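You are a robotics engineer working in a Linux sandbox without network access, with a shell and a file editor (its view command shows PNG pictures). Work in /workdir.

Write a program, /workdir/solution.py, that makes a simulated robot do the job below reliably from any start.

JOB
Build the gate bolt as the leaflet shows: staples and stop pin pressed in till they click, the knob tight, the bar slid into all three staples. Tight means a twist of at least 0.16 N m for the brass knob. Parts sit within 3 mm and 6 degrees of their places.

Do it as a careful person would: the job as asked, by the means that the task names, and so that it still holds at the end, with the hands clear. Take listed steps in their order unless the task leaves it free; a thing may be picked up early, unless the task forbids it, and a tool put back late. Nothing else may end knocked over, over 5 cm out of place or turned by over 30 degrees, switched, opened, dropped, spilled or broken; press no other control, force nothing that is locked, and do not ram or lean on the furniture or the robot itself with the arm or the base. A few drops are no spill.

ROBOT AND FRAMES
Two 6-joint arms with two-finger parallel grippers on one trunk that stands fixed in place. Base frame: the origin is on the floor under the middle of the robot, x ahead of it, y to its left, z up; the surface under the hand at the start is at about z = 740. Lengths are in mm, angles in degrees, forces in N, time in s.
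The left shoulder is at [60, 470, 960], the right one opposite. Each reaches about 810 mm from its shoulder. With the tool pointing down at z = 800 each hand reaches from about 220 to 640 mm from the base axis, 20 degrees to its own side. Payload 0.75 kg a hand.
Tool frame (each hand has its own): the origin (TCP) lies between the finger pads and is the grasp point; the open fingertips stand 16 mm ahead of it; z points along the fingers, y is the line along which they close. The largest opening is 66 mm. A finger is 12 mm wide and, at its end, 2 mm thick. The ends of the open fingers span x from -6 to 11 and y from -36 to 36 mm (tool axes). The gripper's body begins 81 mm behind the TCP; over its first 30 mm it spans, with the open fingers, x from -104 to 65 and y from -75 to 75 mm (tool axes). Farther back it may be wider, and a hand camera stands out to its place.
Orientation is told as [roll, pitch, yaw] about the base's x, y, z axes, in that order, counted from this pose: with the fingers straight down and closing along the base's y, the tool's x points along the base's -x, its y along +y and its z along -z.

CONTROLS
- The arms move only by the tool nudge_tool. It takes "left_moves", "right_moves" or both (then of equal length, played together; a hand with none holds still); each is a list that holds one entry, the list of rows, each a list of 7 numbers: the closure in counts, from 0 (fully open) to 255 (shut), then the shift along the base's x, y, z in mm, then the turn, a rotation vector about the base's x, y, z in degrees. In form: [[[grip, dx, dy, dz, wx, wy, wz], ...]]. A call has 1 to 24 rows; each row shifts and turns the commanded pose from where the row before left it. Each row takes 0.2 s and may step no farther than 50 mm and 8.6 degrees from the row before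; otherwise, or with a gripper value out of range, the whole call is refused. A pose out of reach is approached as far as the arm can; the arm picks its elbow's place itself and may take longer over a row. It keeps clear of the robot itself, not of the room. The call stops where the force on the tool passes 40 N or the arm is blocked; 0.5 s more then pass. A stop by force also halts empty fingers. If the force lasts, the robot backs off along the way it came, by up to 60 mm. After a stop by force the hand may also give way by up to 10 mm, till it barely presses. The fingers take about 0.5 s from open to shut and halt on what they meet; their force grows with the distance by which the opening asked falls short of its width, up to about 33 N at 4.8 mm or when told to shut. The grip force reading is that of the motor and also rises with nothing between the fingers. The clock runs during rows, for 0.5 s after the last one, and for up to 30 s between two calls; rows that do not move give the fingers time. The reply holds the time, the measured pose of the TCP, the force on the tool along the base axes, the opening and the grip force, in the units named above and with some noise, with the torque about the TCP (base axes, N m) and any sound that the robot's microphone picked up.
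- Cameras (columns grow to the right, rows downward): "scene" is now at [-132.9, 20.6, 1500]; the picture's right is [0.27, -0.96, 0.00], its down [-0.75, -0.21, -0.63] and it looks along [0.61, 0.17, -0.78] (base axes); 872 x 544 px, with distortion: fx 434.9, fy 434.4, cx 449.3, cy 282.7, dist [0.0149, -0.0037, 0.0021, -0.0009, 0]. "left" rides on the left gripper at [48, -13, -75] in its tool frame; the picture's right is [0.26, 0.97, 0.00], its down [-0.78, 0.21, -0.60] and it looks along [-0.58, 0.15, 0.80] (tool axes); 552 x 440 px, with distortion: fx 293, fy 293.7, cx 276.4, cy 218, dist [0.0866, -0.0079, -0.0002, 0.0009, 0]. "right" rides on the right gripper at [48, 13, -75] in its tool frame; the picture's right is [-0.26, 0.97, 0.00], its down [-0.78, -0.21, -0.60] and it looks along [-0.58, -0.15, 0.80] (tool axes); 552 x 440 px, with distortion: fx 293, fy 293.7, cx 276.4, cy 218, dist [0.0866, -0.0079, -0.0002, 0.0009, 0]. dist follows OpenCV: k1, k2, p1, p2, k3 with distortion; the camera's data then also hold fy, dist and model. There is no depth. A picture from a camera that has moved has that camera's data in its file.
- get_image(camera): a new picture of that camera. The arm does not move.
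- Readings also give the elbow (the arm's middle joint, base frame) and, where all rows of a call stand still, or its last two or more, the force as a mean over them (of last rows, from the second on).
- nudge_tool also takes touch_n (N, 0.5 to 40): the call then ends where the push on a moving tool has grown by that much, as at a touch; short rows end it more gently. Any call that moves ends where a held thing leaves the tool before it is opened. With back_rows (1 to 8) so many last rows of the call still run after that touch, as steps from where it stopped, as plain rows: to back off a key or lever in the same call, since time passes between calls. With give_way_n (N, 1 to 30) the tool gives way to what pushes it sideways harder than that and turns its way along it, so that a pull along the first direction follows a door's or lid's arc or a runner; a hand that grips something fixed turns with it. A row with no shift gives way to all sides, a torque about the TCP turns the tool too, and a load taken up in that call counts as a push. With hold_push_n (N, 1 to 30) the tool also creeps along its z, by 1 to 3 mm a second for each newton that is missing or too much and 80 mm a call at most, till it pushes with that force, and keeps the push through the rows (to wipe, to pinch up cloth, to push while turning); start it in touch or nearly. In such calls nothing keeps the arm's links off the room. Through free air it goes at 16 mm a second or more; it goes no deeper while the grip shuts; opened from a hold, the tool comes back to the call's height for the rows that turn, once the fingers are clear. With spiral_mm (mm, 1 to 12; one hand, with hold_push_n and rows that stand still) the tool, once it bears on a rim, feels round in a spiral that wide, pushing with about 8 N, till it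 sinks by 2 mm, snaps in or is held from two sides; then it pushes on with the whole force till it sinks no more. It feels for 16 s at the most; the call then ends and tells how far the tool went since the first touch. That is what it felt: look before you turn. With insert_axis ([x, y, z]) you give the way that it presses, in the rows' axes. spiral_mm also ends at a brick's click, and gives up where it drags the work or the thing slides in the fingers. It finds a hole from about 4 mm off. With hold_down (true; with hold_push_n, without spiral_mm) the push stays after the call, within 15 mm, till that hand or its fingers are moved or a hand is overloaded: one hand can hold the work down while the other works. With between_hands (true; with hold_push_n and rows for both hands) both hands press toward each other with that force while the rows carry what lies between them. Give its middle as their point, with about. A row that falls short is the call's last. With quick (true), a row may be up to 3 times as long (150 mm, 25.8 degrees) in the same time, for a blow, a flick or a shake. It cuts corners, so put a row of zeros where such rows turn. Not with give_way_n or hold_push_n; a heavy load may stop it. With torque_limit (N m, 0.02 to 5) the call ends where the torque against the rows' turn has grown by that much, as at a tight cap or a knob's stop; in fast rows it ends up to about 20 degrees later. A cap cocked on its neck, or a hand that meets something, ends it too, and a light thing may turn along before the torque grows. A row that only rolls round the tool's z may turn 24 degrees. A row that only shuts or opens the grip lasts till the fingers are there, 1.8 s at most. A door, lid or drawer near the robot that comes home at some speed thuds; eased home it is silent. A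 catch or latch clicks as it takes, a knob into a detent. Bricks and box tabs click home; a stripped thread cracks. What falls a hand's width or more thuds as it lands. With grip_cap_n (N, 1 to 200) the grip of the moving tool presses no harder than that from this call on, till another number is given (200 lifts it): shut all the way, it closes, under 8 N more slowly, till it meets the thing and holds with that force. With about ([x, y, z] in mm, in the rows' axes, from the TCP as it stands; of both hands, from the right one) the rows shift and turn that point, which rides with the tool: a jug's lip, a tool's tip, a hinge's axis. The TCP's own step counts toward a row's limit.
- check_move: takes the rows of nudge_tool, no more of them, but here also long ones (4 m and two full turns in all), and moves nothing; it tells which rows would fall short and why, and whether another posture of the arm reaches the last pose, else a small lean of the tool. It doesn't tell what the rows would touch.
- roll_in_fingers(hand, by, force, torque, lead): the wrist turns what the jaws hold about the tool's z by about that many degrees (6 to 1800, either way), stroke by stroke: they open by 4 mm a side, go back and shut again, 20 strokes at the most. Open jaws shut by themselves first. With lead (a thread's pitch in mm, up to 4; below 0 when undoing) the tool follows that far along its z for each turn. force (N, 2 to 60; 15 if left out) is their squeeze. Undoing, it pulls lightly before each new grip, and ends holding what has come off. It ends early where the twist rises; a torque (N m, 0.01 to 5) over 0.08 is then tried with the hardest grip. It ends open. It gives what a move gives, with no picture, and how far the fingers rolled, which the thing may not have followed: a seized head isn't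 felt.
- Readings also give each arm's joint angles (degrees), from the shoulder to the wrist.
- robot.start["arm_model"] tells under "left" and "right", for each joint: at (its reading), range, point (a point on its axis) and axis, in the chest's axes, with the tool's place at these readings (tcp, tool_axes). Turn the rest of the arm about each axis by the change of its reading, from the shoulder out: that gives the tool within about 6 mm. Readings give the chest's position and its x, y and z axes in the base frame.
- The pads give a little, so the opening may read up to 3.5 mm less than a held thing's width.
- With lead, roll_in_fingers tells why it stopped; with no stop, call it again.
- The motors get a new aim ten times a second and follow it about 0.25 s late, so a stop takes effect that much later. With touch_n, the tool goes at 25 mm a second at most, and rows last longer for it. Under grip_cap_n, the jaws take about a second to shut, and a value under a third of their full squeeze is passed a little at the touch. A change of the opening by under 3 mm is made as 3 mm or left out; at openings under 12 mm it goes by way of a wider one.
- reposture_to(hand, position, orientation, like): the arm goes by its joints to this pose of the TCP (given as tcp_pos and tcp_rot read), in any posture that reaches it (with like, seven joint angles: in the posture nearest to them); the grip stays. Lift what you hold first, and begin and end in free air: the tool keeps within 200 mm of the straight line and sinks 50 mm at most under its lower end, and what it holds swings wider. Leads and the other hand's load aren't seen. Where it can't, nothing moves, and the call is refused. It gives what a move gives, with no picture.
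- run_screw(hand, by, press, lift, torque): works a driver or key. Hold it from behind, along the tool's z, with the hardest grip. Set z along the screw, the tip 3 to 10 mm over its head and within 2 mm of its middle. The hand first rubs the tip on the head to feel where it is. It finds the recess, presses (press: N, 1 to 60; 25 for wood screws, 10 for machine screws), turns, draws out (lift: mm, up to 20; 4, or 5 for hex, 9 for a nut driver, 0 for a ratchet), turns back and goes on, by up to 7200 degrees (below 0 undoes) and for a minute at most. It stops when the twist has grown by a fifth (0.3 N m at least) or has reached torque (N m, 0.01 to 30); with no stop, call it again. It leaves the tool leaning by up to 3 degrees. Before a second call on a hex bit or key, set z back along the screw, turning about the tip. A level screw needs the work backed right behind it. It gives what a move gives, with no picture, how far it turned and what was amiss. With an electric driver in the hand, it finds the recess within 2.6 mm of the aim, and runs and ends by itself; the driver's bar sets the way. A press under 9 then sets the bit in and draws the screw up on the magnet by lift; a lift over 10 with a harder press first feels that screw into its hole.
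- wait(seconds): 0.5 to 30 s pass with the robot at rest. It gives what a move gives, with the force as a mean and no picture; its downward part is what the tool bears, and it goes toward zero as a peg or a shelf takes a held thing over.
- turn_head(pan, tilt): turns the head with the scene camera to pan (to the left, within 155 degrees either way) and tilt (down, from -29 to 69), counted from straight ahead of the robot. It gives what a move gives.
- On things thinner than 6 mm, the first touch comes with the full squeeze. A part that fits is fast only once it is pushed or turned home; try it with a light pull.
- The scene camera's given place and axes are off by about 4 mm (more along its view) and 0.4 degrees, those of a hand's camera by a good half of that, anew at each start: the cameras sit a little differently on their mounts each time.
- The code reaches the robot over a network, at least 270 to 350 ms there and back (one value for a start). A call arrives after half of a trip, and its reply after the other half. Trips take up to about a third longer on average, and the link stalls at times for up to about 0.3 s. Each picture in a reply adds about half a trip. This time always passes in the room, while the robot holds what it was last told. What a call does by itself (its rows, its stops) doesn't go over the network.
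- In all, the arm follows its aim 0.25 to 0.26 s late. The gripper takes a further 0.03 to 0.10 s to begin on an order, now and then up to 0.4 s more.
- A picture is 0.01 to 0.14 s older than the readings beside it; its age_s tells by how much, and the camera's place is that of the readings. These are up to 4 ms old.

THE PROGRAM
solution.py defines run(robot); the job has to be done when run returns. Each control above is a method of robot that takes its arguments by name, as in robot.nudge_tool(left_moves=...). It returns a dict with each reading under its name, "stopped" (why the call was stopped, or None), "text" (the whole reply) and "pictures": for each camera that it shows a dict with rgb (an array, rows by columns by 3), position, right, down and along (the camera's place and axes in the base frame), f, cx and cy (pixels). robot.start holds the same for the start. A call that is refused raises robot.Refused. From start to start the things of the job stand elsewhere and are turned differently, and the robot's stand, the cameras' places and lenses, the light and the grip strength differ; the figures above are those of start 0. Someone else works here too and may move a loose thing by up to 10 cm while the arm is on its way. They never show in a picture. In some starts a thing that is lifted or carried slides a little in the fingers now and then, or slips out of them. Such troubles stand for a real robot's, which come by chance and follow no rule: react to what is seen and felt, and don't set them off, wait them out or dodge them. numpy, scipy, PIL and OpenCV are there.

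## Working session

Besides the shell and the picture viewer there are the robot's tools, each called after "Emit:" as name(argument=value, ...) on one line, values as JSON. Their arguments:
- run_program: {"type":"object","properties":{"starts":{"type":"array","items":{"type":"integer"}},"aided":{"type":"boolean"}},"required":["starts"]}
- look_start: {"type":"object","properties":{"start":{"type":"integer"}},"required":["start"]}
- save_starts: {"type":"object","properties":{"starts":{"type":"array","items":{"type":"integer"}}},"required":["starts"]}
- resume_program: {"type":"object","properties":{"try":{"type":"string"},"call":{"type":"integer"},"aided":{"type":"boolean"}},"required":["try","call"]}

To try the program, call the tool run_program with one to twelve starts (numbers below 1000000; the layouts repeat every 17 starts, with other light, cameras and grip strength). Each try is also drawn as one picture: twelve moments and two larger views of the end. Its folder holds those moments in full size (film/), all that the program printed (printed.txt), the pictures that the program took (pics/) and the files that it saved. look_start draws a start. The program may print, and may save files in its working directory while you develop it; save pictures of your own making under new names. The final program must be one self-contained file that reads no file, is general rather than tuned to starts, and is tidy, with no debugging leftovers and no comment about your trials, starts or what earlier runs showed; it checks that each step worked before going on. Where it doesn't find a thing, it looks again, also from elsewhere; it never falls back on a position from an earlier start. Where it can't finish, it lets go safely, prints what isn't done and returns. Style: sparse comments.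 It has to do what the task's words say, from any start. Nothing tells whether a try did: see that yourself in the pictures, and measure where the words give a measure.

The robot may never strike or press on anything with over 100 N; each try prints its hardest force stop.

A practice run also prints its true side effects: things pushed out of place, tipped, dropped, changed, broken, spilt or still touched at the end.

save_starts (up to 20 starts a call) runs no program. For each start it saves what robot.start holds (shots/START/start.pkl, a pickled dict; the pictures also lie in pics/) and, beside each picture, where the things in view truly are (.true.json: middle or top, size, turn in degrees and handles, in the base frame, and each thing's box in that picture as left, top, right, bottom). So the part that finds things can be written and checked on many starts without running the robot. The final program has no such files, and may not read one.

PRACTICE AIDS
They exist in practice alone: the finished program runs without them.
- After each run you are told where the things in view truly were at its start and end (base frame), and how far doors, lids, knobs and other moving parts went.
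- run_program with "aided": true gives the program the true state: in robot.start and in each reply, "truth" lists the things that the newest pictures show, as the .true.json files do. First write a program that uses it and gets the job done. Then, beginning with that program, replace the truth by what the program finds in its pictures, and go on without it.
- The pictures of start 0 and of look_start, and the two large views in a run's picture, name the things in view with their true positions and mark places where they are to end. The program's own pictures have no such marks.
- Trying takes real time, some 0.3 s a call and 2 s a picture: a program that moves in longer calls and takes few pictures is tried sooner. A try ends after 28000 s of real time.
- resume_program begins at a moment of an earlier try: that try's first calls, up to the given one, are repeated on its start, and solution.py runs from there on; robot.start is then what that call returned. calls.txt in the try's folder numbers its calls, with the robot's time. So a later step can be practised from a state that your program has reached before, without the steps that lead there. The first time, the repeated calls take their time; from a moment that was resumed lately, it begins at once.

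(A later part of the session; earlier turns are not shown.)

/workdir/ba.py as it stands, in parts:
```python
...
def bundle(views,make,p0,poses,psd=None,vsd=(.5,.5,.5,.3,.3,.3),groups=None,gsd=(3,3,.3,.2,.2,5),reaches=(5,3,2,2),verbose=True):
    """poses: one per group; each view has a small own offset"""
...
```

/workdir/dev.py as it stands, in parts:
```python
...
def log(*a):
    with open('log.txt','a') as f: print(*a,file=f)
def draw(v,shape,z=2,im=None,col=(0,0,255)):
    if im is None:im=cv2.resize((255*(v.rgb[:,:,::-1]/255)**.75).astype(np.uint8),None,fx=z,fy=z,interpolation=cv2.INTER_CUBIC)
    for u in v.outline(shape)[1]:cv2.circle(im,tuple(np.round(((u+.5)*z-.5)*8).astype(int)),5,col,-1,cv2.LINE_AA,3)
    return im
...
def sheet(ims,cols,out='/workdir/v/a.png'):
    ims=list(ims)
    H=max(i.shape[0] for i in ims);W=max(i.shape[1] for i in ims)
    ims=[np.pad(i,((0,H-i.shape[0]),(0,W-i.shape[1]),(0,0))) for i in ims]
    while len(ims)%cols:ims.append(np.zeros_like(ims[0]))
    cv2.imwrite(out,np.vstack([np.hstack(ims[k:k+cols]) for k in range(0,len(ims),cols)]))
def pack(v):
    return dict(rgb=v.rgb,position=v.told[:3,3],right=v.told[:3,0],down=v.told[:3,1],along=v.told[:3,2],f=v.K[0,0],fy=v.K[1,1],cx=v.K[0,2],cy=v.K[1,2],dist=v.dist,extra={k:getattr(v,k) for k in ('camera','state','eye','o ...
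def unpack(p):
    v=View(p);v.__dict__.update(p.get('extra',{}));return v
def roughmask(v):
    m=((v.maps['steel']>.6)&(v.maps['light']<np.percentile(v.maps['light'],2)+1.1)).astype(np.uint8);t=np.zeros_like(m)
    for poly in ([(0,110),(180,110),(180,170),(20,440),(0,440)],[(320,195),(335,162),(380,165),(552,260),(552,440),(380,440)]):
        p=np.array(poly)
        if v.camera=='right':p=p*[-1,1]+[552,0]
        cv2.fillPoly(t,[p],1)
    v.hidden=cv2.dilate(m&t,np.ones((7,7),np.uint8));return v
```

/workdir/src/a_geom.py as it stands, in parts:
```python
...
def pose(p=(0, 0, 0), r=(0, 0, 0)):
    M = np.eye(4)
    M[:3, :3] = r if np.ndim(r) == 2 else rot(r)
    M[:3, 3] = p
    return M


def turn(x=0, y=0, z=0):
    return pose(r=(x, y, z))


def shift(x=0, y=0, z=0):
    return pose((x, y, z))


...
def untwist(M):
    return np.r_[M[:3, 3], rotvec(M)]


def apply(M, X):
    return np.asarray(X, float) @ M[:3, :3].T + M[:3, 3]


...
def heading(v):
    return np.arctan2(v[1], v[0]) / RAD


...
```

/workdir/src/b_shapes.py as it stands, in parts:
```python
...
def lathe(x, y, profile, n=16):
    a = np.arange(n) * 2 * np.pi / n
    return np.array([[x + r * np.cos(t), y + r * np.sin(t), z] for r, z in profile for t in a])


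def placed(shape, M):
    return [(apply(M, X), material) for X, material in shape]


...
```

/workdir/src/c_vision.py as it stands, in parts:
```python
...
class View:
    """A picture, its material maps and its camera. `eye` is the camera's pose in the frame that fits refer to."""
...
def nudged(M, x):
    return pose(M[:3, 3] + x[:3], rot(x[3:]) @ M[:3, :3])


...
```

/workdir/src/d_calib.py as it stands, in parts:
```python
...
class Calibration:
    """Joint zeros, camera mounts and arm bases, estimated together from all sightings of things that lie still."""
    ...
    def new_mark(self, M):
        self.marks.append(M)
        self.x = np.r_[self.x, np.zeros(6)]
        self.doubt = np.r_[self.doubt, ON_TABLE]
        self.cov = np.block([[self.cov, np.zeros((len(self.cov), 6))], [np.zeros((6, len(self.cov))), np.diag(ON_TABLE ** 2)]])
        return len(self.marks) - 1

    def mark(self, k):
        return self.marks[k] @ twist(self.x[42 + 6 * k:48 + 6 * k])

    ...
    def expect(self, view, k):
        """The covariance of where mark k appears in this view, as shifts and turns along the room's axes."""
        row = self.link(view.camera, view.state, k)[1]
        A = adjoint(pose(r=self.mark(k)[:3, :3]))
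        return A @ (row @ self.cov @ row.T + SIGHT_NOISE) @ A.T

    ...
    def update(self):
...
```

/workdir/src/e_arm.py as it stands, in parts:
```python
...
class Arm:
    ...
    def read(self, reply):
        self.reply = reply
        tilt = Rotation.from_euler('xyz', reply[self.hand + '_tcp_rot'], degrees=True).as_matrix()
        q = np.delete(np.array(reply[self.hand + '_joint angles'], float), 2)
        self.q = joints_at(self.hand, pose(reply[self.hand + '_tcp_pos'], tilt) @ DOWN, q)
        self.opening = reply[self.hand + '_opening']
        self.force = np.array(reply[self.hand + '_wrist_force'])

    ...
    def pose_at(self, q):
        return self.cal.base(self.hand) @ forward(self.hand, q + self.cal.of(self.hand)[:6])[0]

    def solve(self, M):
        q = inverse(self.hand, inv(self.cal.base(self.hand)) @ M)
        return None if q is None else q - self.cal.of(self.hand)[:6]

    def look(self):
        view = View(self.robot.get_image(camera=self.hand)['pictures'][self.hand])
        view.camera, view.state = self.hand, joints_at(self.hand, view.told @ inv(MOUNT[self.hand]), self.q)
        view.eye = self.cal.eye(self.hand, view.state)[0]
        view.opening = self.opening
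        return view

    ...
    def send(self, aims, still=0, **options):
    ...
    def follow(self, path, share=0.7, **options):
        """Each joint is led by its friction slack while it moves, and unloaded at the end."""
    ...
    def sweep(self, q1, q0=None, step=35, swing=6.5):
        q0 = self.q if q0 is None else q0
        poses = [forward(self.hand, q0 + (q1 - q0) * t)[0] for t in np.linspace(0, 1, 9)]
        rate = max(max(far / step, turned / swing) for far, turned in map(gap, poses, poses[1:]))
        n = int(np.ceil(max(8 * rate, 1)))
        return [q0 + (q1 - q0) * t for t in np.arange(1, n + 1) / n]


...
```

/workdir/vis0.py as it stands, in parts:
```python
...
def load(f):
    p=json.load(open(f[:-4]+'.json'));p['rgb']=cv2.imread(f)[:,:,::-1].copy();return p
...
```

View /workdir/v/a.png

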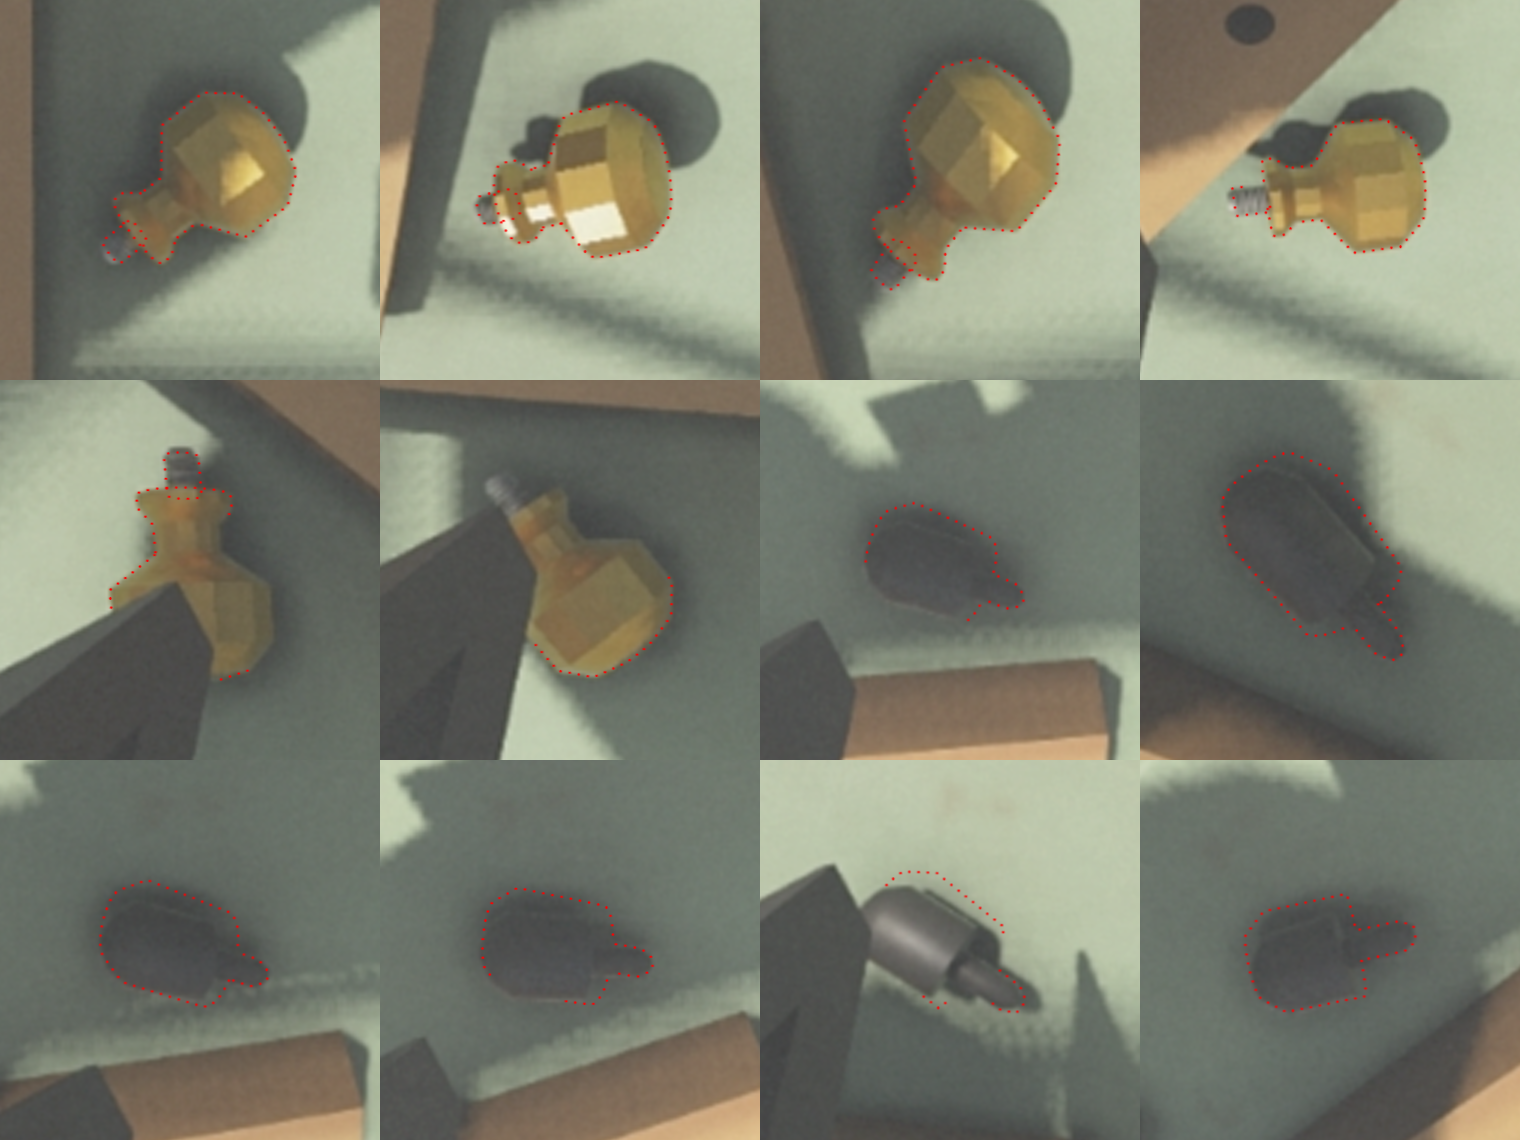

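```bash
cd /workdir; cat >> ba.py <<'E'
import inspect
def defaults(f):return {k:v.default for k,v in inspect.signature(f).parameters.items()}
E
cat > t5.py <<'E'
exec(open('/workdir/ba.py').read())
out,_,_=pickle.load(open('t8.pkl','rb'))
def V(idx):return [roughmask(unpack(out[i][1])) for i in idx]
def slab(a,b,r,h):return np.concatenate([lathe(x*(a-r),y*(b-r),[(r,0),(r,h)]) for x in(1,-1) for y in(1,-1)])
def keeper(a=26,b=27,r=4,h=5,rp=3.3,rs=2.9):
    return [(slab(a,b,r,h),'metal')]+[(lathe(x,y,[(rp,h)]),'hole') for x in(-17,17) for y in(-19,19)]+[(lathe(0,y,[(rs,h)]),'hole') for y in(-12.6,12.6)]
def back(a=75,b=27,r=4,h=5,rp=3.3,rs=2.9):
    return [(slab(a,b,r,h),'metal')]+[(lathe(x,y,[(rp,h)]),'hole') for x in(-63,63) for y in(-19,19)]+[(lathe(x,y,[(rs,h)]),'hole') for x in(-45,45) for y in(-12.6,12.6)]
def bar(L=95,w=9,h=6,nose=6,wn=6,hn=4,hx=-10,r=3):
    return [(np.r_[box(-L,L-nose,-w,w,-h,h),box(L,L,-wn,wn,-hn,hn)],'steel'),(lathe(hx,0,[(r,h)]),'hole')]
ims=[]
for mk,idx,ti,z,S in((keeper,[17,18,19,20,21,22,23,24,26],17,740,380),(back,[11,12,13,14,15,16,41],11,754,380),(bar,[23,24,25,26,27,28,41,42,43,14,12],23,746,380)):
    vs=V(idx);t=out[ti][2]
    f=max((fit(vs,mk(),pose([*t['centre'][:2],z],(0,0,t['yaw']+d)),[4,4,1,1,1,5],WIDE[1:]) for d in(0,180)),key=lambda f:f.score)
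    print(f.score,f.pose[:3,3],heading(f.pose[:,0]),t)
    p,Ms=bundle(vs,mk,defaults(mk),[f.pose],psd=dict(hx=10),gsd=(3,3,1,1,1,5),reaches=(12,7,5,3,2,2))
    ims+=[draw(v,placed(mk(**p),m),2)[:560,200:1000] for v,m in list(zip(vs,Ms))[:2]]
    if mk is bar:ims+=[cv2.resize(draw(v,placed(mk(**p),m),2),(800,560)) for v,m in list(zip(vs,Ms))[6:10:3]]
sheet(ims,2)
E
time python t5.py
```

```text
0.857628583908081 [577.69 414.76 740.52] 122.09218576941103 {'name': 'keeper plate', 'centre': [575.0, 420.0, 742.0], 'size': [52.0, 54.0, 5.0], 'yaw': 122.0, 'tilt': 0, 'foot_top_z': [740.0, 745.0]}
{'a': (26.06, 0.05), 'b': (27.06, 0.06), 'r': (5.08, 0.18), 'h': (5.02, 0.14), 'rp': (3.32, 0.04), 'rs': (3.12, 0.05)} rms 0.32
0.7268093228340149 [315.26 382.07 753.83] -90.49673114562393 {'name': 'back plate', 'centre': [313.0, 386.0, 756.0], 'size': [150.0, 54.0, 5.0], 'yaw': 90.0, 'tilt': 0, 'foot_top_z': [754.0, 759.0]}
{'a': (75.04, 0.1), 'b': (27.08, 0.05), 'r': (5.22, 0.31), 'h': (5.1, 0.49), 'rp': (3.35, 0.05), 'rs': (3.1, 0.05)} rms 0.35
0.6607843041419983 [545.84 289.41 745.98] -11.911400969462418 {'name': 'slide bar', 'centre': [544.0, 295.0, 746.0], 'size': [190.0, 18.0, 12.0], 'yaw': -11.0, 'tilt': 0, 'foot_top_z': [740.0, 752.0]}
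{'L': (94.54, 0.33), 'w': (9.04, 0.05), 'h': (0.17, 0.11), 'nose': (6.6, 0.86), 'wn': (5.55, 0.4), 'hn': (0.01, 0.99), 'hx': (-9.94, 0.47), 'r': (9.89, 0.21)} rms 0.4
real	0m27.908s
user	0m36.084s
sys	0m0.284s
```

View /workdir/v/a.png

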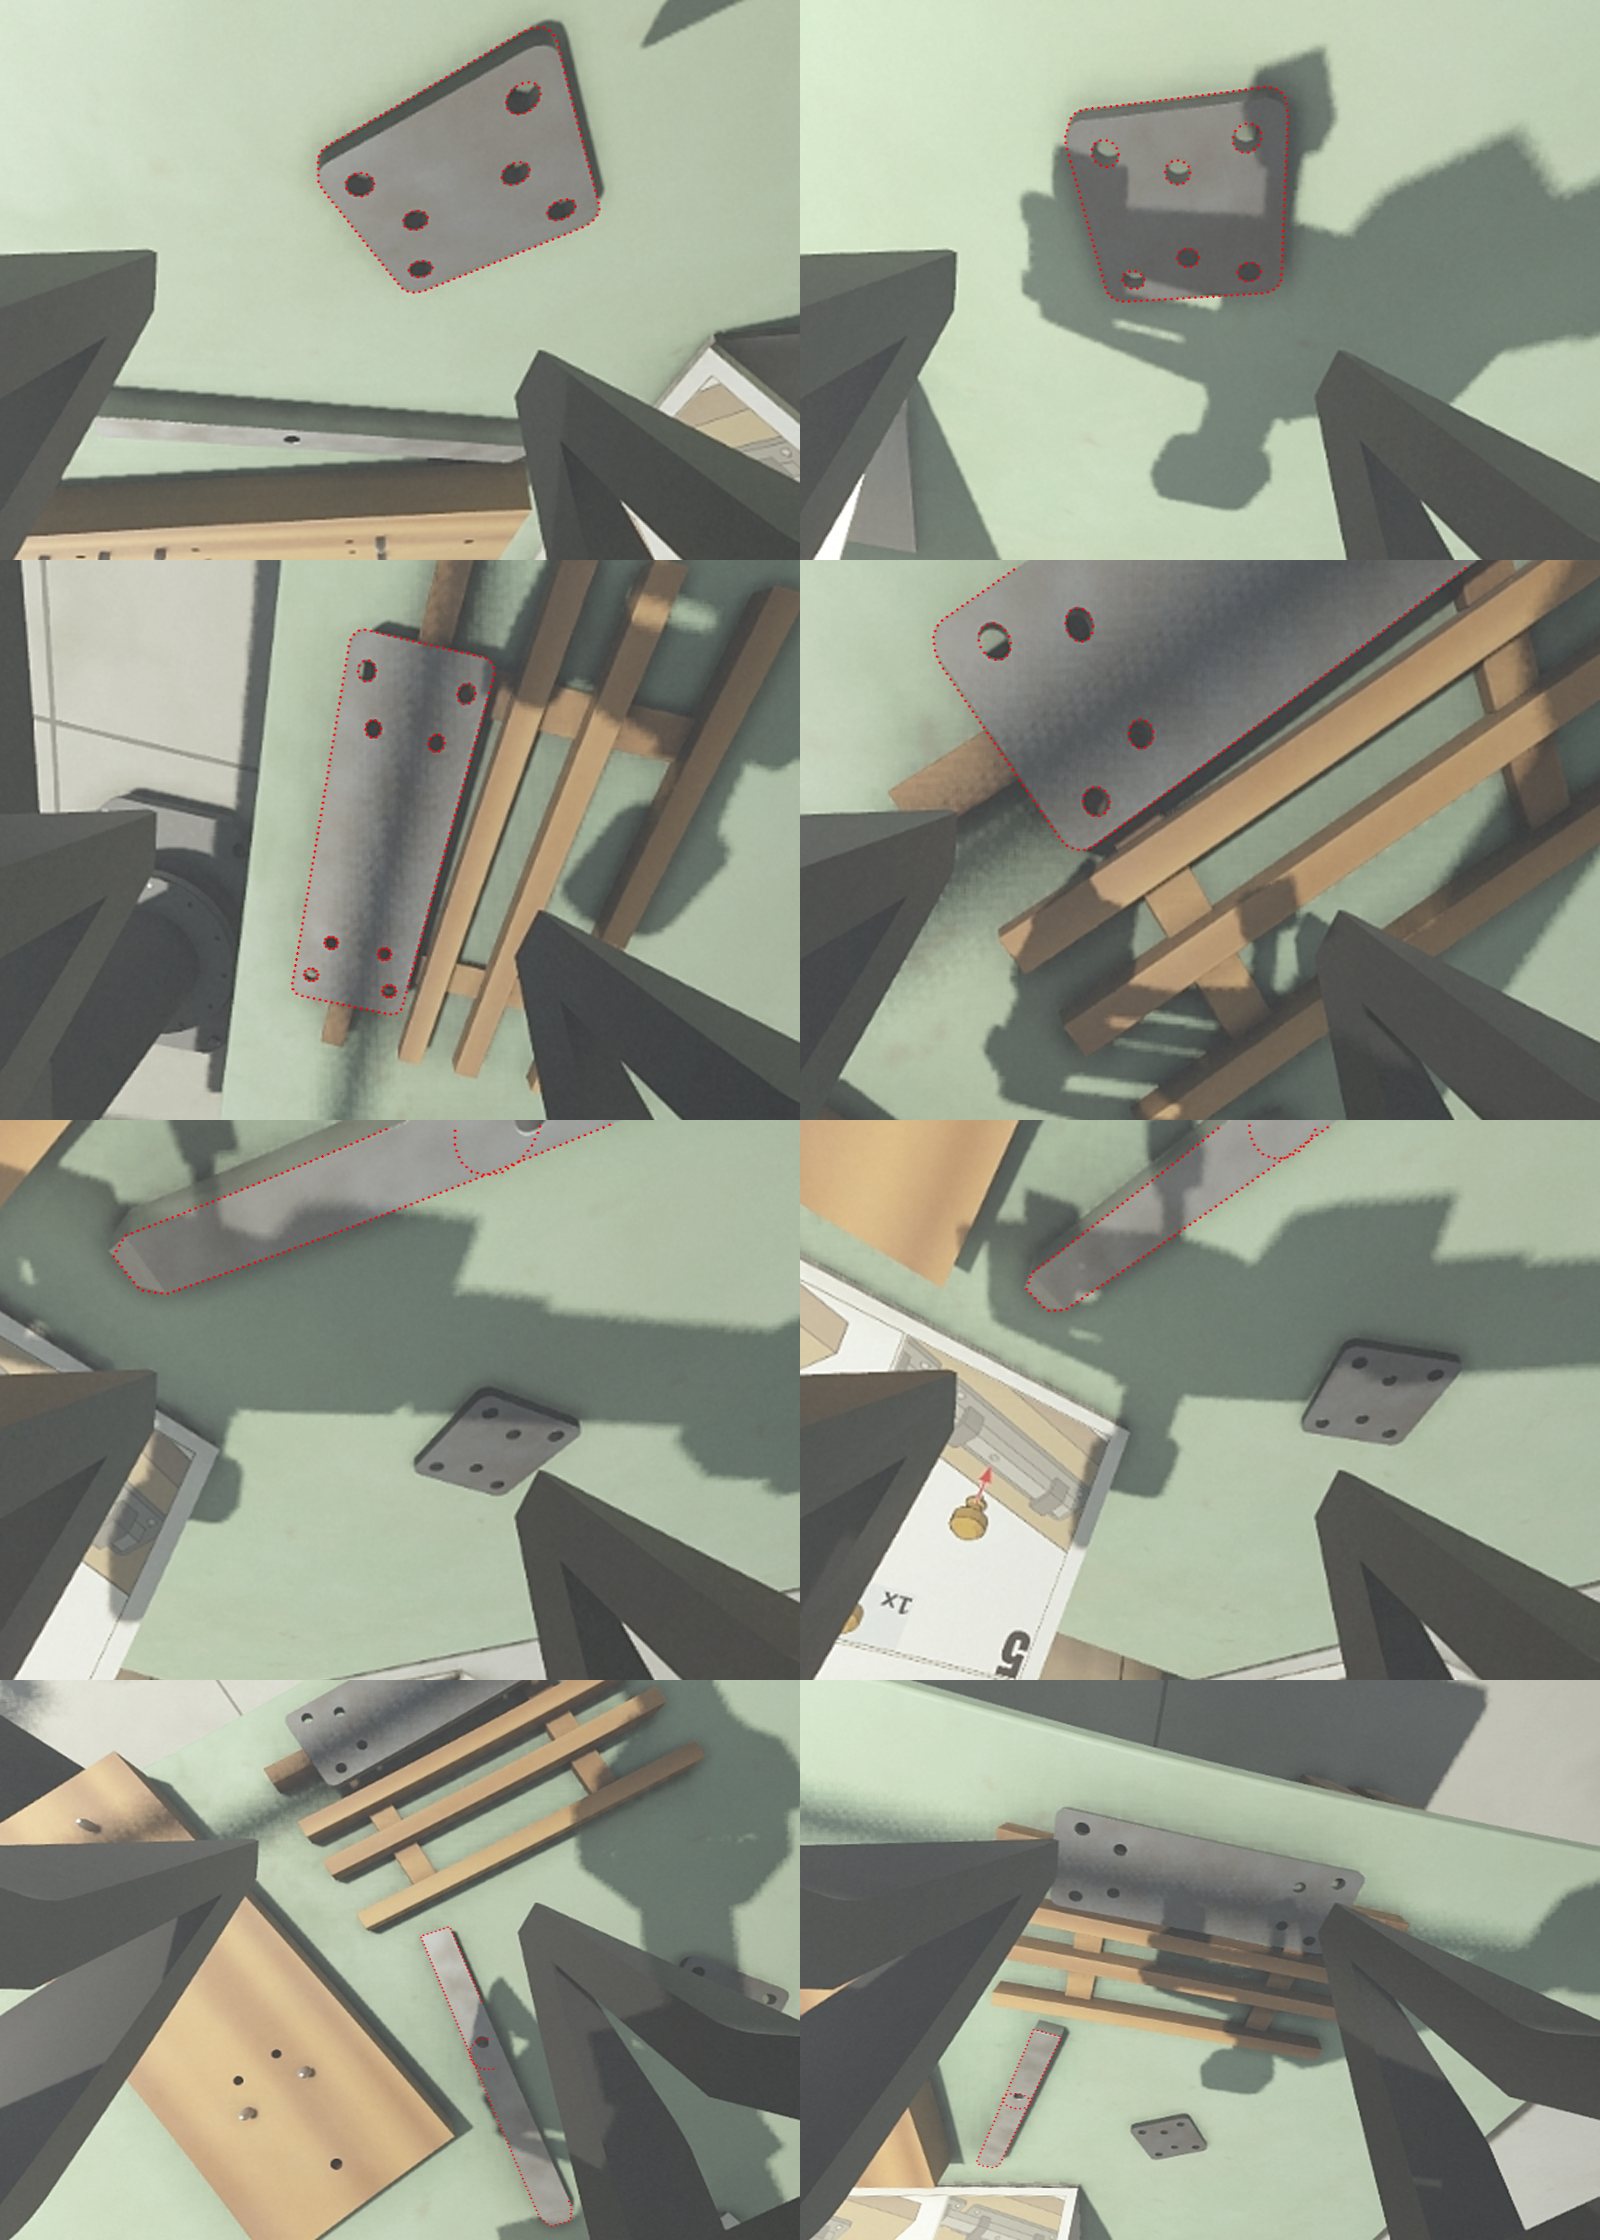

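```bash
cd /workdir; cat > t5.py <<'E'
exec(open('/workdir/ba.py').read())
out,_,_=pickle.load(open('t8.pkl','rb'))
def V(idx):return [roughmask(unpack(out[i][1])) for i in idx]
def bar(L=95,w=9,nose=6.5,wn=6,hn=3.5,hx=-18,r=3):
    return [(np.r_[box(-L,L-nose,-w,w,6,6),box(L,L,-wn,wn,hn,hn)],'steel'),(lathe(hx,0,[(r,6)]),'hole')]
def rest(a=108,y0=-56,y1=-16,y2=12,y3=56,w=6,w0=6,h=14,cx=55,cw=8,ch=6):
    return [(box(-a,a,y-ww,y+ww,0,h),'wood') for y,ww in((y0,w0),(y1,w),(y2,w),(y3,w))]+[(box(x-cw,x+cw,y0,y3,0,ch),'wood') for x in(-cx,cx)]
def rack(a=120,b=28,h=24,x1=-100,x2=-50,x3=0,x4=50,x5=100,r=3.3,r4=3.3,r5=4,y=12.6):
    return [(box(-a,a,-b,b,0,h),'wood')]+[(lathe(x,s*y,[(r,h)]),'hole') for x in(x1,x2,x3) for s in(1,-1)]+[(lathe(x4,0,[(r4,h)]),'hole'),(lathe(x5,0,[(r5,h)]),'hole')]
ims=[]
for mk,idx,ti,z,S in((bar,[23,24,25,26,27,28,41,42,43,14,12],23,746,380),(rest,[11,12,13,14,15,16,41],41,740,380),(rack,range(82,88),82,740,380)):
    vs=V(idx);t=out[ti][2]
    f=max((fit(vs,mk(),pose([*t['centre'][:2],z],(0,0,t['yaw']+d)),[4,4,1,1,1,5],WIDE[1:]) for d in((0,180) if mk is not rest else (0,))),key=lambda f:f.score)
    print(f.score,f.pose[:3,3],heading(f.pose[:,0]),t)
    p,Ms=bundle(vs,mk,defaults(mk),[f.pose],psd=dict(hx=10,cx=10,y1=5,y2=5),gsd=(3,3,1,1,1,5),reaches=(12,7,5,3,2,2) if mk is not bar else (7,5,3,2))
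    ims+=[cv2.resize(draw(v,placed(mk(**p),m),2),(800,640)) for v,m in list(zip(vs,Ms))[0:4:3]]
sheet(ims,2)
E
time python t5.py
```

```text
0.9173840880393982 [545.7  289.24 746.18] -11.96826714350227 {'name': 'slide bar', 'centre': [544.0, 295.0, 746.0], 'size': [190.0, 18.0, 12.0], 'yaw': -11.0, 'tilt': 0, 'foot_top_z': [740.0, 752.0]}
{'L': (94.92, 0.26), 'w': (9.06, 0.03), 'nose': (8.04, 0.63), 'wn': (5.5, 0.31), 'hn': (3.18, 0.64), 'hx': (-18.3, 0.29), 'r': (3.77, 0.09)} rms 0.29
0.3668571710586548 [373.06 385.89 739.72] -92.3510994087724 {'name': 'plate rest', 'centre': [370.0, 390.0, 747.0], 'size': [216.0, 124.0, 14.0], 'yaw': -92.0, 'tilt': 0, 'foot_top_z': [740.0, 754.0]}
{'a': (107.95, 0.23), 'y0': (-56.4, 1.21), 'y1': (-15.26, 1.21), 'y2': (14.73, 1.21), 'y3': (55.73, 1.21), 'w': (5.74, 0.05), 'w0': (5.84, 0.1), 'h': (13.79, 0.22), 'cx': (60.01, 0.14), 'cw': (7.69, 0.1), 'ch': (4.93, 0.39)} rms 0.37
0.7112002372741699 [ 369.8  -188.92  739.3 ] -90.62288612644349 {'name': 'staple rack', 'centre': [370.0, -180.0, 752.0], 'size': [240.0, 56.0, 24.0], 'yaw': -90.0, 'tilt': 0, 'foot_top_z': [740.0, 764.0]}
{'a': (120.48, 0.39), 'b': (27.86, 0.09), 'h': (23.68, 0.67), 'x1': (-95.45, 0.4), 'x2': (-45.43, 0.35), 'x3': (4.65, 0.31), 'x4': (50.05, 0.3), 'x5': (98.37, 0.39), 'r': (3.54, 0.04), 'r4': (3.89, 0.15), 'r5': (4.96, 0.18), 'y': (12.59, 0.07)} rms 0.38
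real	0m19.355s
user	0m27.637s
sys	0m0.275s
```

View /workdir/v/a.png

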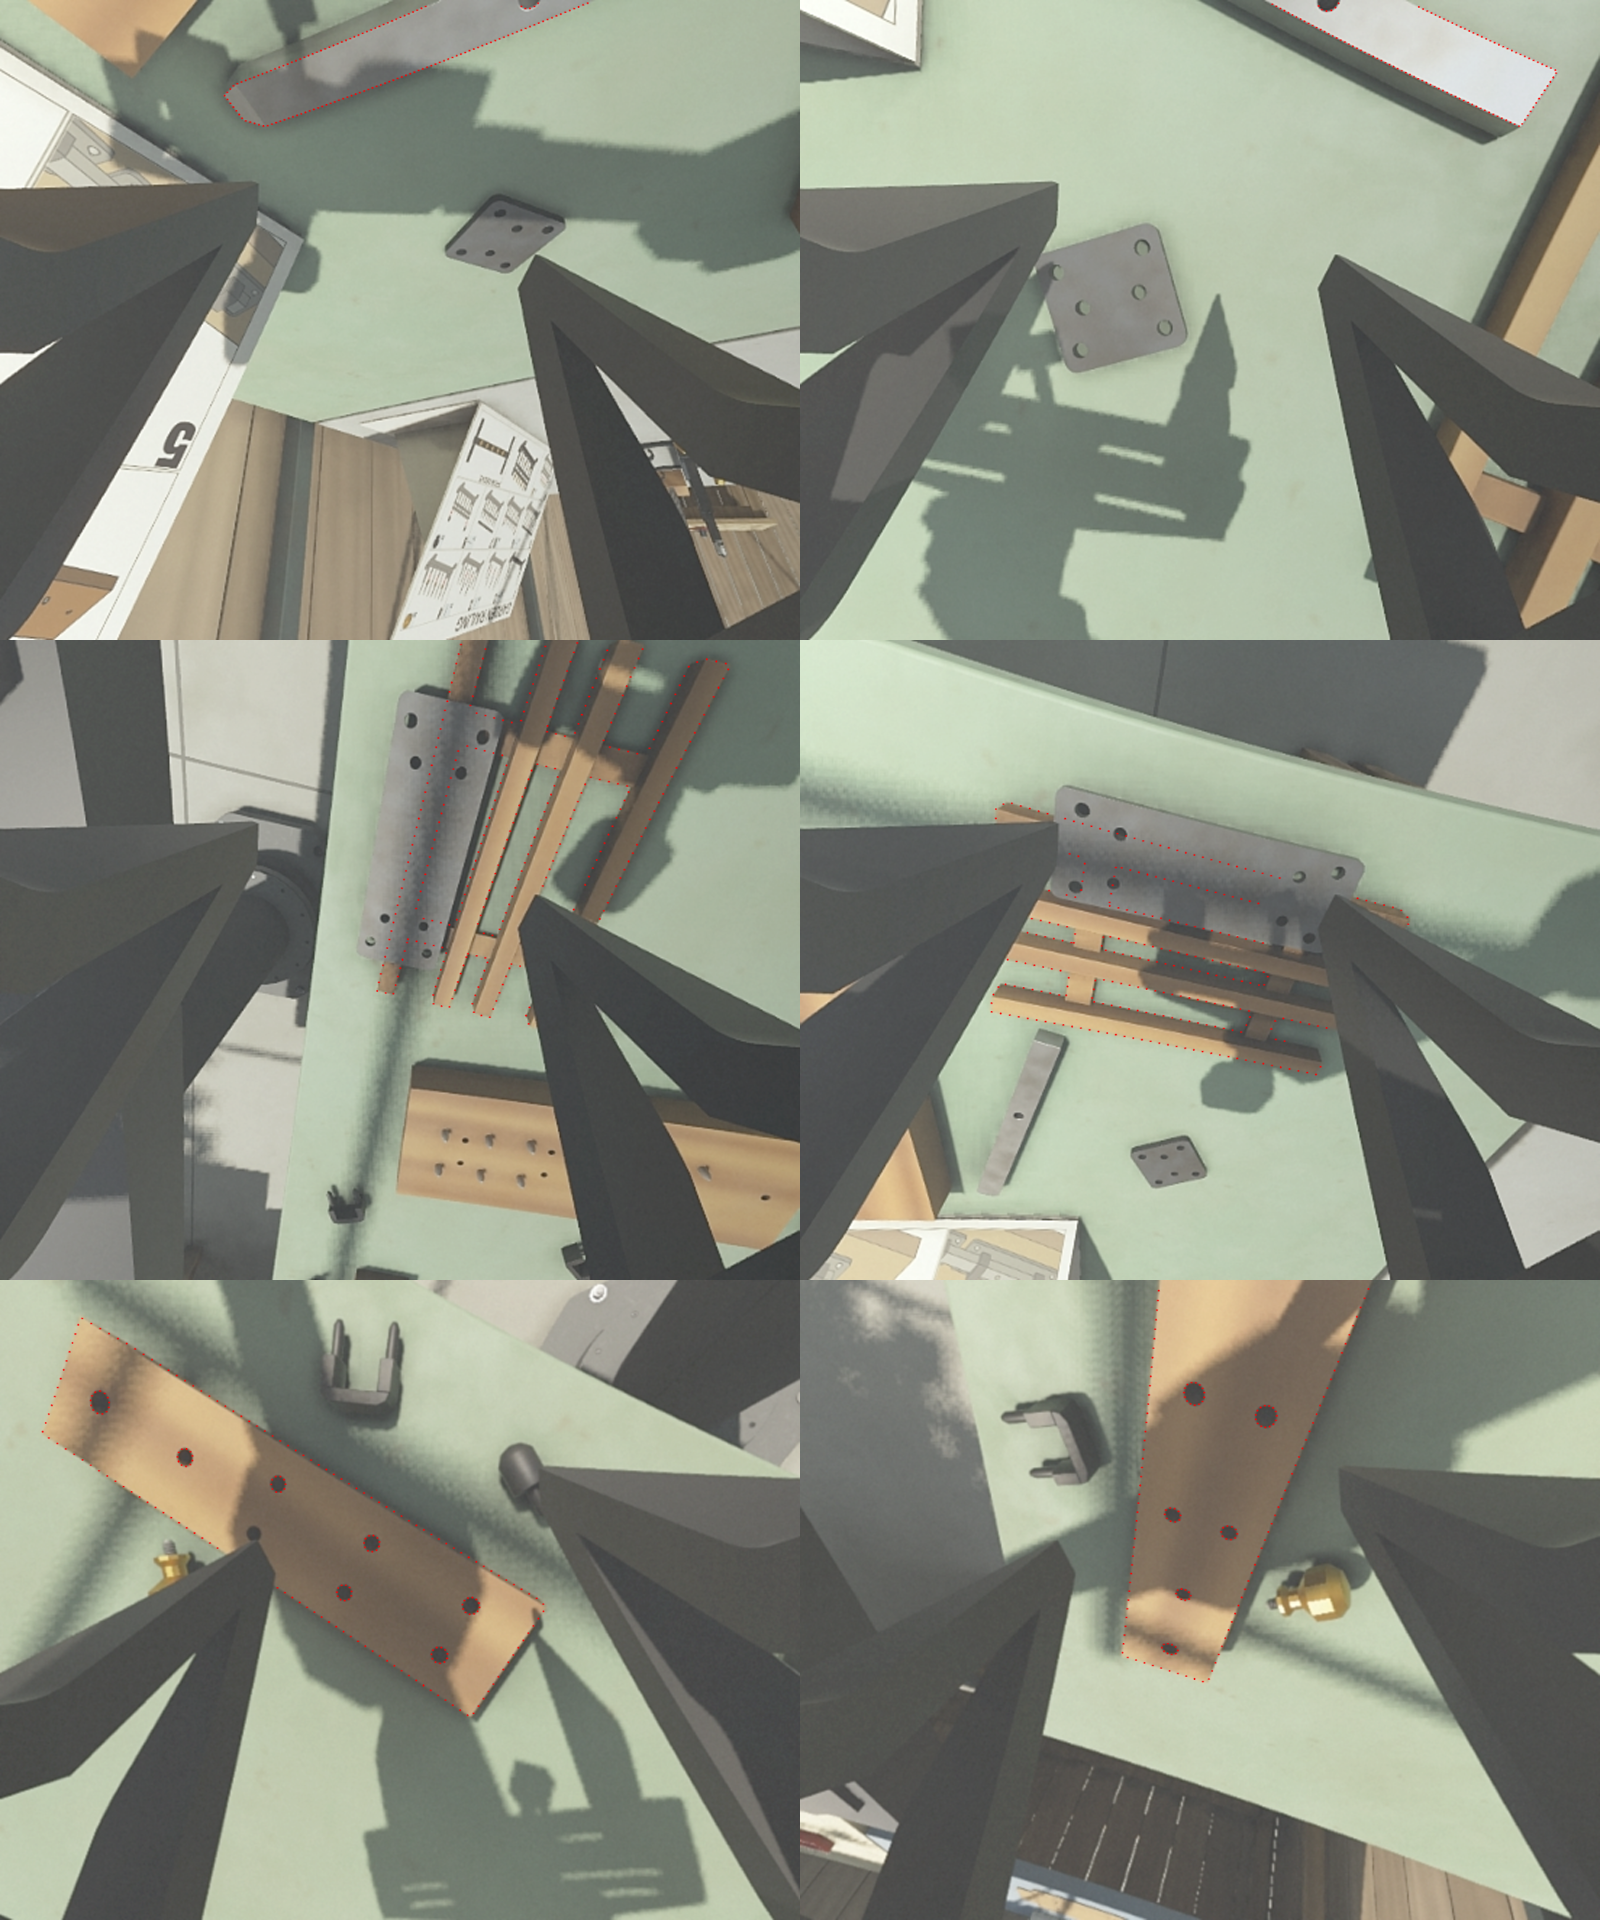

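```bash
cd /workdir; cat > src/b_shapes.py <<'E'


# A shape is a list of convex pieces: (corner points, material).

def box(x0, x1, y0, y1, z0, z1):
    return np.array(list(itertools.product((x0, x1), (y0, y1), (z0, z1))), float)


def lathe(x, y, profile, n=16):
    a = np.arange(n) * 2 * np.pi / n
    return np.array([[x + r * np.cos(t), y + r * np.sin(t), z] for r, z in profile for t in a])


def placed(shape, M):
    return [(apply(M, X), material) for X, material in shape]


def plate(half, peg_x, leg_xs):
    slab = np.concatenate([lathe(x, y, [(5, 0), (5, 5)]) for x in (5 - half, half - 5) for y in (-22, 22)])
    return ([(slab, 'metal')] + [(lathe(x, y, [(3.35, 5)]), 'hole') for x in (-peg_x, peg_x) for y in (-PEG_Y, PEG_Y)]
            + [(lathe(x, y, [(3.1, 5)]), 'hole') for x in leg_xs for y in (-LEG_Y, LEG_Y)])


BOARD_H = 28.0
PIN_X, STAPLE_X, LEG_Y = -125.0, (-55.0, 35.0, 102.0), 12.6
PEG_X, PEG_Y = (-73.0, 53.0, 85.0, 119.0), 19.0
BOARD = ([(box(-150, 150, -58, 58, -26.8, 0), 'wood'), (lathe(PIN_X, 0, [(3.1, 0)]), 'hole')]
         + [(lathe(x, y, [(2.62, 0)]), 'hole') for x in STAPLE_X for y in (-LEG_Y, LEG_Y)]
         + [(lathe(x, y, [(3, 0), (3, 4.7), (1.3, 8.6)]), 'metal') for x in PEG_X for y in (-PEG_Y, PEG_Y)])
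BACK, KEEPER = plate(75, 63, (-45, 45)), plate(26, 17, (0,))
BORE_X = -18.0
BAR = [(np.r_[box(-95, 87, -9, 9, 6, 6), box(95, 95, -5.5, 5.5, 3.2, 3.2)], 'steel'), (lathe(BORE_X, 0, [(3.8, 6)]), 'hole')]
STAPLE = ([(np.r_[box(-7, 7, -16, 16, 13.2, 15.4), box(-7, 7, -12, 12, 18.2, 18.2)], 'metal')]
          + [(box(-7, 7, 10 * s, 16 * s, 0, 13.2), 'metal') for s in (1, -1)]
          + [(lathe(0, y, [(2.33, 0), (2.33, -13.6), (1.2, -16)]), 'metal') for y in (-LEG_Y, LEG_Y)])
KNOB = [(lathe(0, 0, [(3.5, 32.6), (9.2, 30.9), (13.4, 25.9), (13.4, 16.2), (5.6, 10)], 24), 'brass'),
        (lathe(0, 0, [(5.6, 10), (5.6, 5)]), 'brass'), (lathe(0, 0, [(5.6, 5), (7.8, 2.3), (7.8, 0)]), 'brass'),
        (lathe(0, 0, [(2.85, 0), (2.85, -7)]), 'metal')]
PIN = [(lathe(0, 0, [(5, 22), (8, 18.5), (8, 0)]), 'metal'), (lathe(0, 0, [(2.85, 0), (2.85, -9.5), (1.4, -12)]), 'metal')]
REST = ([(box(-108, 108, y - 6, y + 6, 0, 14), 'wood') for y in (-56, -15, 15, 56)]
        + [(box(x - 8, x + 8, -56, 56, 0, 5), 'wood') for x in (-60, 60)])
RACK = ([(box(-120, 120, -28, 28, 0, 24), 'wood'), (lathe(50, 0, [(3.9, 24)]), 'hole'), (lathe(98, 0, [(5, 24)]), 'hole')]
        + [(lathe(x, y, [(3.55, 24)]), 'hole') for x in (-95, -45, 5) for y in (-LEG_Y, LEG_Y)])
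E
cat >> dev.py <<'E'
class Counted:
    def __init__(s,r,n=0):s.r=r;s.n=n;s.start=r.start;s.Refused=r.Refused
    def __getattr__(s,k):
        f=getattr(s.r,k)
        def g(**a):
            s.n+=1;r=f(**a);s.last=r
            if isinstance(r,dict) and r.get('truth'):s.truth=r['truth']
            return r
        return g
    def __getstate__(s):return {'n':s.n}
    def __setstate__(s,d):s.__dict__.update(d)
E
cat > solution.py <<'E'
exec(open('/workdir/dev.py').read())
def lookpose(h,t,dist,R,up):
    c=MOUNT[h][:3,3];d=-c/norm(c)+[up,0,0];d/=norm(d)
    return pose(np.array(t)-R@(c+d*dist),R)
def run(robot):
    robot=Counted(robot)
    out=[];rng=np.random.default_rng(1);cal=Calibration()
    A={h:Arm(robot,h,cal) for h in SIDE}
    def park(a):a.follow(a.sweep(a.solve(shift(250,-480*SIDE[a.hand],1050)@DOWN)))
    for a in A.values():park(a)
    r=robot.get_image(camera='scene');v=View(r['pictures']['scene']);v.camera='scene';v.state=v.told;truth=r['truth'];out.append(('scene',pack(v),truth))
    B=[t for t in truth if t['name']=='oak show board'][0]
    f=max((fit([v],BOARD,pose([*B['centre'][:2],768],(0,0,B['yaw']+d)),[20,20,20,1,1,5]) for d in(0,180)),key=lambda f:f.score)
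    k=cal.new_mark(pose([*B['centre'][:2],768],(0,0,heading(f.pose[:,0]))));cal.add(v,k,f)
    def goto(a,t,d0,d1,up=.3):
        for _ in range(300):
            R=(turn(z=rng.uniform(-110,110))@turn(x=rng.uniform(-15,15))@turn(y=rng.uniform(-30,40))@DOWN)[:3,:3]
            M=lookpose(a.hand,t,rng.uniform(d0,d1),R,rng.uniform(0,up));q=a.solve(M)
            pts=apply(M,[[0,35,16],[0,-35,16],[65,0,-80],[-104,0,-90]])
            if q is None or q[2]<40 or not 20<q[4]<115 or abs(q[5])>160 or pts[:,2].min()<795 or pts[:,0].max()>650:continue
            up_=a.solve(shift(z=50)@a.tool);q1=a.solve(shift(z=50)@M)
            if up_ is None or q1 is None or min(a.pose_at(x)[2,3] for x in a.sweep(q1,up_))<840:continue
            a.follow(a.sweep(up_)+a.sweep(q1,up_)+a.sweep(q,q1));return True
    for h,a in A.items():
        for i in range(9):
            if not goto(a,apply(cal.mark(k),[rng.uniform(-80,80),0,0]),180,300,.6):continue
            v=roughmask(a.look());C=cal.expect(v,k);best=None
            for j in range(14):
                f=fit([v],BOARD,cal.mark(k),[30,30,30,8,8,8],WIDE,nudged(cal.mark(k),rng.multivariate_normal(np.zeros(6),C)*(j>0)))
                if best is None or f.score>best.score:best=f
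                if best.score>.85:break
            log(h,best.score,untwist(inv(cal.mark(k))@best.pose),np.sqrt(np.diag(C)))
            if best.score>.75:cal.add(v,k,best)
            out.append(('board',pack(v),None))
        log(cal.of(h))
        a.follow(a.sweep(a.solve(shift(z=60)@a.tool)));park(a)
    pickle.dump((robot.n,cal,{h:a.aim for h,a in A.items()},truth),open('ck0.pkl','wb'));log('ck',robot.n)
    L,R=A['left'],A['right']
    # left gripper pointing towards -y/+x, seen from above by the right camera
    for roll in (0,90,180,-90):
        M=shift(400,40,890)@turn(z=-60)@turn(y=-90)@DOWN@turn(z=roll)
        q=L.solve(M);log(roll,q)
        if abs(q[5])>178:q[5]=np.sign(q[5])*175
        L.follow(L.sweep(q));L.grip=0 if roll in(0,90) else 255;L.send([],still=4)
        for back,dist in((10,170),(90,260)):
            t=apply(L.tool,[0,0,-back]);Rr=(turn(z=70)@turn(y=-30)@DOWN)[:3,:3]
            best=None
            for yaw in range(-180,180,10):
                c=MOUNT['right'];E=pose(t+[0,0,dist+60],(turn(z=yaw)@turn(x=180))[:3,:3]);M=E@inv(c);q=R.solve(M)
                if q is None or q[2]<38 or not 15<q[4]<118 or abs(q[5])>160:continue
                cost=abs(q[5])/3+abs(q[3])/2+abs(q[4]-70)
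                if best is None or cost<best[0]:best=cost,q
            if best:R.follow(R.sweep(best[1]));out.append(('grip',pack(R.look()),(L.tool,L.opening)))
    pickle.dump(out,open('log.pkl','wb'))
E
```

```text
(no output)
```

Emit:
run_program(starts=[0], aided=true)

```text
start 0: the program crashed; ended at 120 s after 48 calls; force stops 0; side effects: none; picture: runs/009_start0/film.png
truly, at the start (base frame, mm): oak show board middle [558.0, 98.0, 758.0], turned -86.0 degrees; back plate middle [403.0, 539.0, 753.0], turned 66.0 degrees; keeper plate middle [351.0, 354.0, 757.0], turned 44.0 degrees; slide bar middle [515.0, 417.0, 754.0], turned -168.0 degrees; guide staple middle [357.0, 183.0, 747.0], turned 163.0 degrees; guide staple middle [573.0, -258.0, 747.0], turned 4.0 degrees; guide staple middle [314.0, 8.0, 747.0], turned -56.0 degrees; brass knob middle [302.0, -158.0, 753.0], turned -145.0 degrees; stop pin middle [343.0, -347.0, 748.0], turned -60.0 degrees; staple rack middle [370.0, -180.0, 752.0], turned -90.0 degrees; plate rest middle [381.0, 389.0, 747.0], turned -72.0 degrees
truly, at the end (base frame, mm): oak show board middle [558.0, 98.0, 758.0], turned -86.0 degrees; back plate middle [403.0, 539.0, 753.0], turned 66.0 degrees; keeper plate middle [351.0, 354.0, 757.0], turned 44.0 degrees; slide bar middle [515.0, 417.0, 754.0], turned -168.0 degrees; guide staple middle [357.0, 183.0, 747.0], turned 163.0 degrees; guide staple middle [573.0, -258.0, 747.0], turned 4.0 degrees; guide staple middle [314.0, 8.0, 747.0], turned -56.0 degrees; brass knob middle [302.0, -158.0, 753.0], turned -145.0 degrees; stop pin middle [343.0, -347.0, 748.0], turned -60.0 degrees; plate rest middle [381.0, 389.0, 747.0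], turned -72.0 degrees
Traceback (most recent call last):
  File "solution.py", line 37, in run
    pickle.dump((robot.n,cal,{h:a.aim for h,a in A.items()},truth),open('ck0.pkl','wb'));log('ck',robot.n)
    ~~~~~~~~~~~^^^^^^^^^^^^^^^^^^^^^^^^^^^^^^^^^^^^^^^^^^^^^^^^^^^^^^^^^^^^^^^^^^^^^^^^^
_pickle.PicklingError: Can't pickle <class '<run_path>.Calibration'>: import of module '<run_path>' failed
```

```bash
cd /workdir; sed -i "1s|.*|import sys;sys.path.insert(0,'/workdir')\nfrom dev import *|" solution.py; cat runs/009_start0/log.txt; head -12 runs/009_start0/calls.txt | cut -c1-200; tail -3 runs/009_start0/calls.txt | cut -c1-200
```

```text
left 0.9444414973258972 [-1.24 -0.73 -0.89  1.77  1.92 -2.43] [18.3  21.51 12.47  3.32  2.8   3.42]
left 0.971032977104187 [ 4.02 -5.8  -2.14 -0.2  -0.35 -0.69] [4.79 5.82 3.52 0.76 0.77 0.76]
left 0.9689119458198547 [-1.42  1.27 -0.03  0.08  0.19  0.13] [2.15 2.08 0.92 0.46 0.49 0.23]
left 0.8863016366958618 [ 0.53 -0.17 -0.42  0.04 -0.15 -0.09] [1.25 0.76 0.6  0.18 0.29 0.15]
left 0.841734766960144 [-0.21 -0.09 -0.33  0.06 -0.04 -0.07] [0.55 0.53 0.51 0.16 0.2  0.13]
left 0.9341087341308594 [-0.15  0.54 -0.58 -0.1  -0.24 -0.15] [0.61 0.58 0.64 0.16 0.22 0.13]
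left 0.9549688696861267 [ 0.16  0.07  0.22  0.02 -0.05  0.03] [0.53 0.46 0.48 0.12 0.19 0.12]
left 0.9352874159812927 [-0.29 -0.47  0.02 -0.03 -0.16 -0.08] [0.65 0.64 0.54 0.12 0.18 0.14]
left 0.9587554335594177 [-0.25 -0.05  0.36 -0.44  0.15  0.06] [0.44 0.45 0.42 0.11 0.16 0.11]
[-0.79  0.05 -0.06  2.11  0.71  0.94  0.89  0.73  2.59  0.04  0.   -0.04  0.08 -0.14 -1.24 -0.03 -0.13  0.06]
right 0.973672091960907 [13.86 -0.94 -8.84 -3.49  0.32 -2.16] [22.09 19.58 13.77  3.06  3.57  2.86]
right 0.9042317867279053 [-0.45  0.25  0.13 -0.03  0.2   0.14] [1.08 0.95 0.93 0.2  0.3  0.26]
right 0.903083086013794 [ 0.03 -0.64 -0.71 -0.08  0.04  0.11] [1.09 0.97 0.89 0.16 0.2  0.19]
right 0.8503967523574829 [ 0.13 -0.   -0.15  0.11  0.09  0.17] [0.64 0.6  0.55 0.15 0.18 0.14]
right 0.9316310286521912 [ 0.18  0.71 -0.16 -0.07  0.03 -0.12] [0.88 0.7  0.79 0.15 0.16 0.17]
right 0.8597163558006287 [-0.59  0.16  0.32 -0.01 -0.24 -0.2 ] [1.55 1.59 1.05 0.32 0.37 0.23]
right 0.9277836084365845 [ 0.06  0.18  0.21 -0.07  0.11 -0.03] [0.5  0.47 0.48 0.12 0.14 0.11]
right 0.8885629773139954 [-0.06  0.04  0.02  0.05  0.03  0.11] [0.4  0.39 0.39 0.1  0.13 0.11]
right 1.0 [-0.78  0.2   0.06 -0.05  0.13 -0.03] [0.62 0.64 0.55 0.14 0.16 0.12]
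[ 1.06 -0.01 -0.36 -2.76 -1.46 -0.7   1.75  0.23  1.18 -0.15 -0.07 -0.11 -0.87  0.78 -1.76  0.05  0.18  0.08]
1 3.7 s nudge_tool
2 8.2 s nudge_tool
3 8.6 s get_image
4 14.6 s nudge_tool
5 15.9 s nudge_tool
6 16.2 s get_image
7 22.1 s nudge_tool
8 23.8 s nudge_tool
9 24.1 s get_image
10 29.2 s nudge_tool
11 29.6 s get_image
12 33.3 s nudge_tool
46 112.0 s get_image
47 114.1 s nudge_tool
48 119.4 s nudge_tool
```

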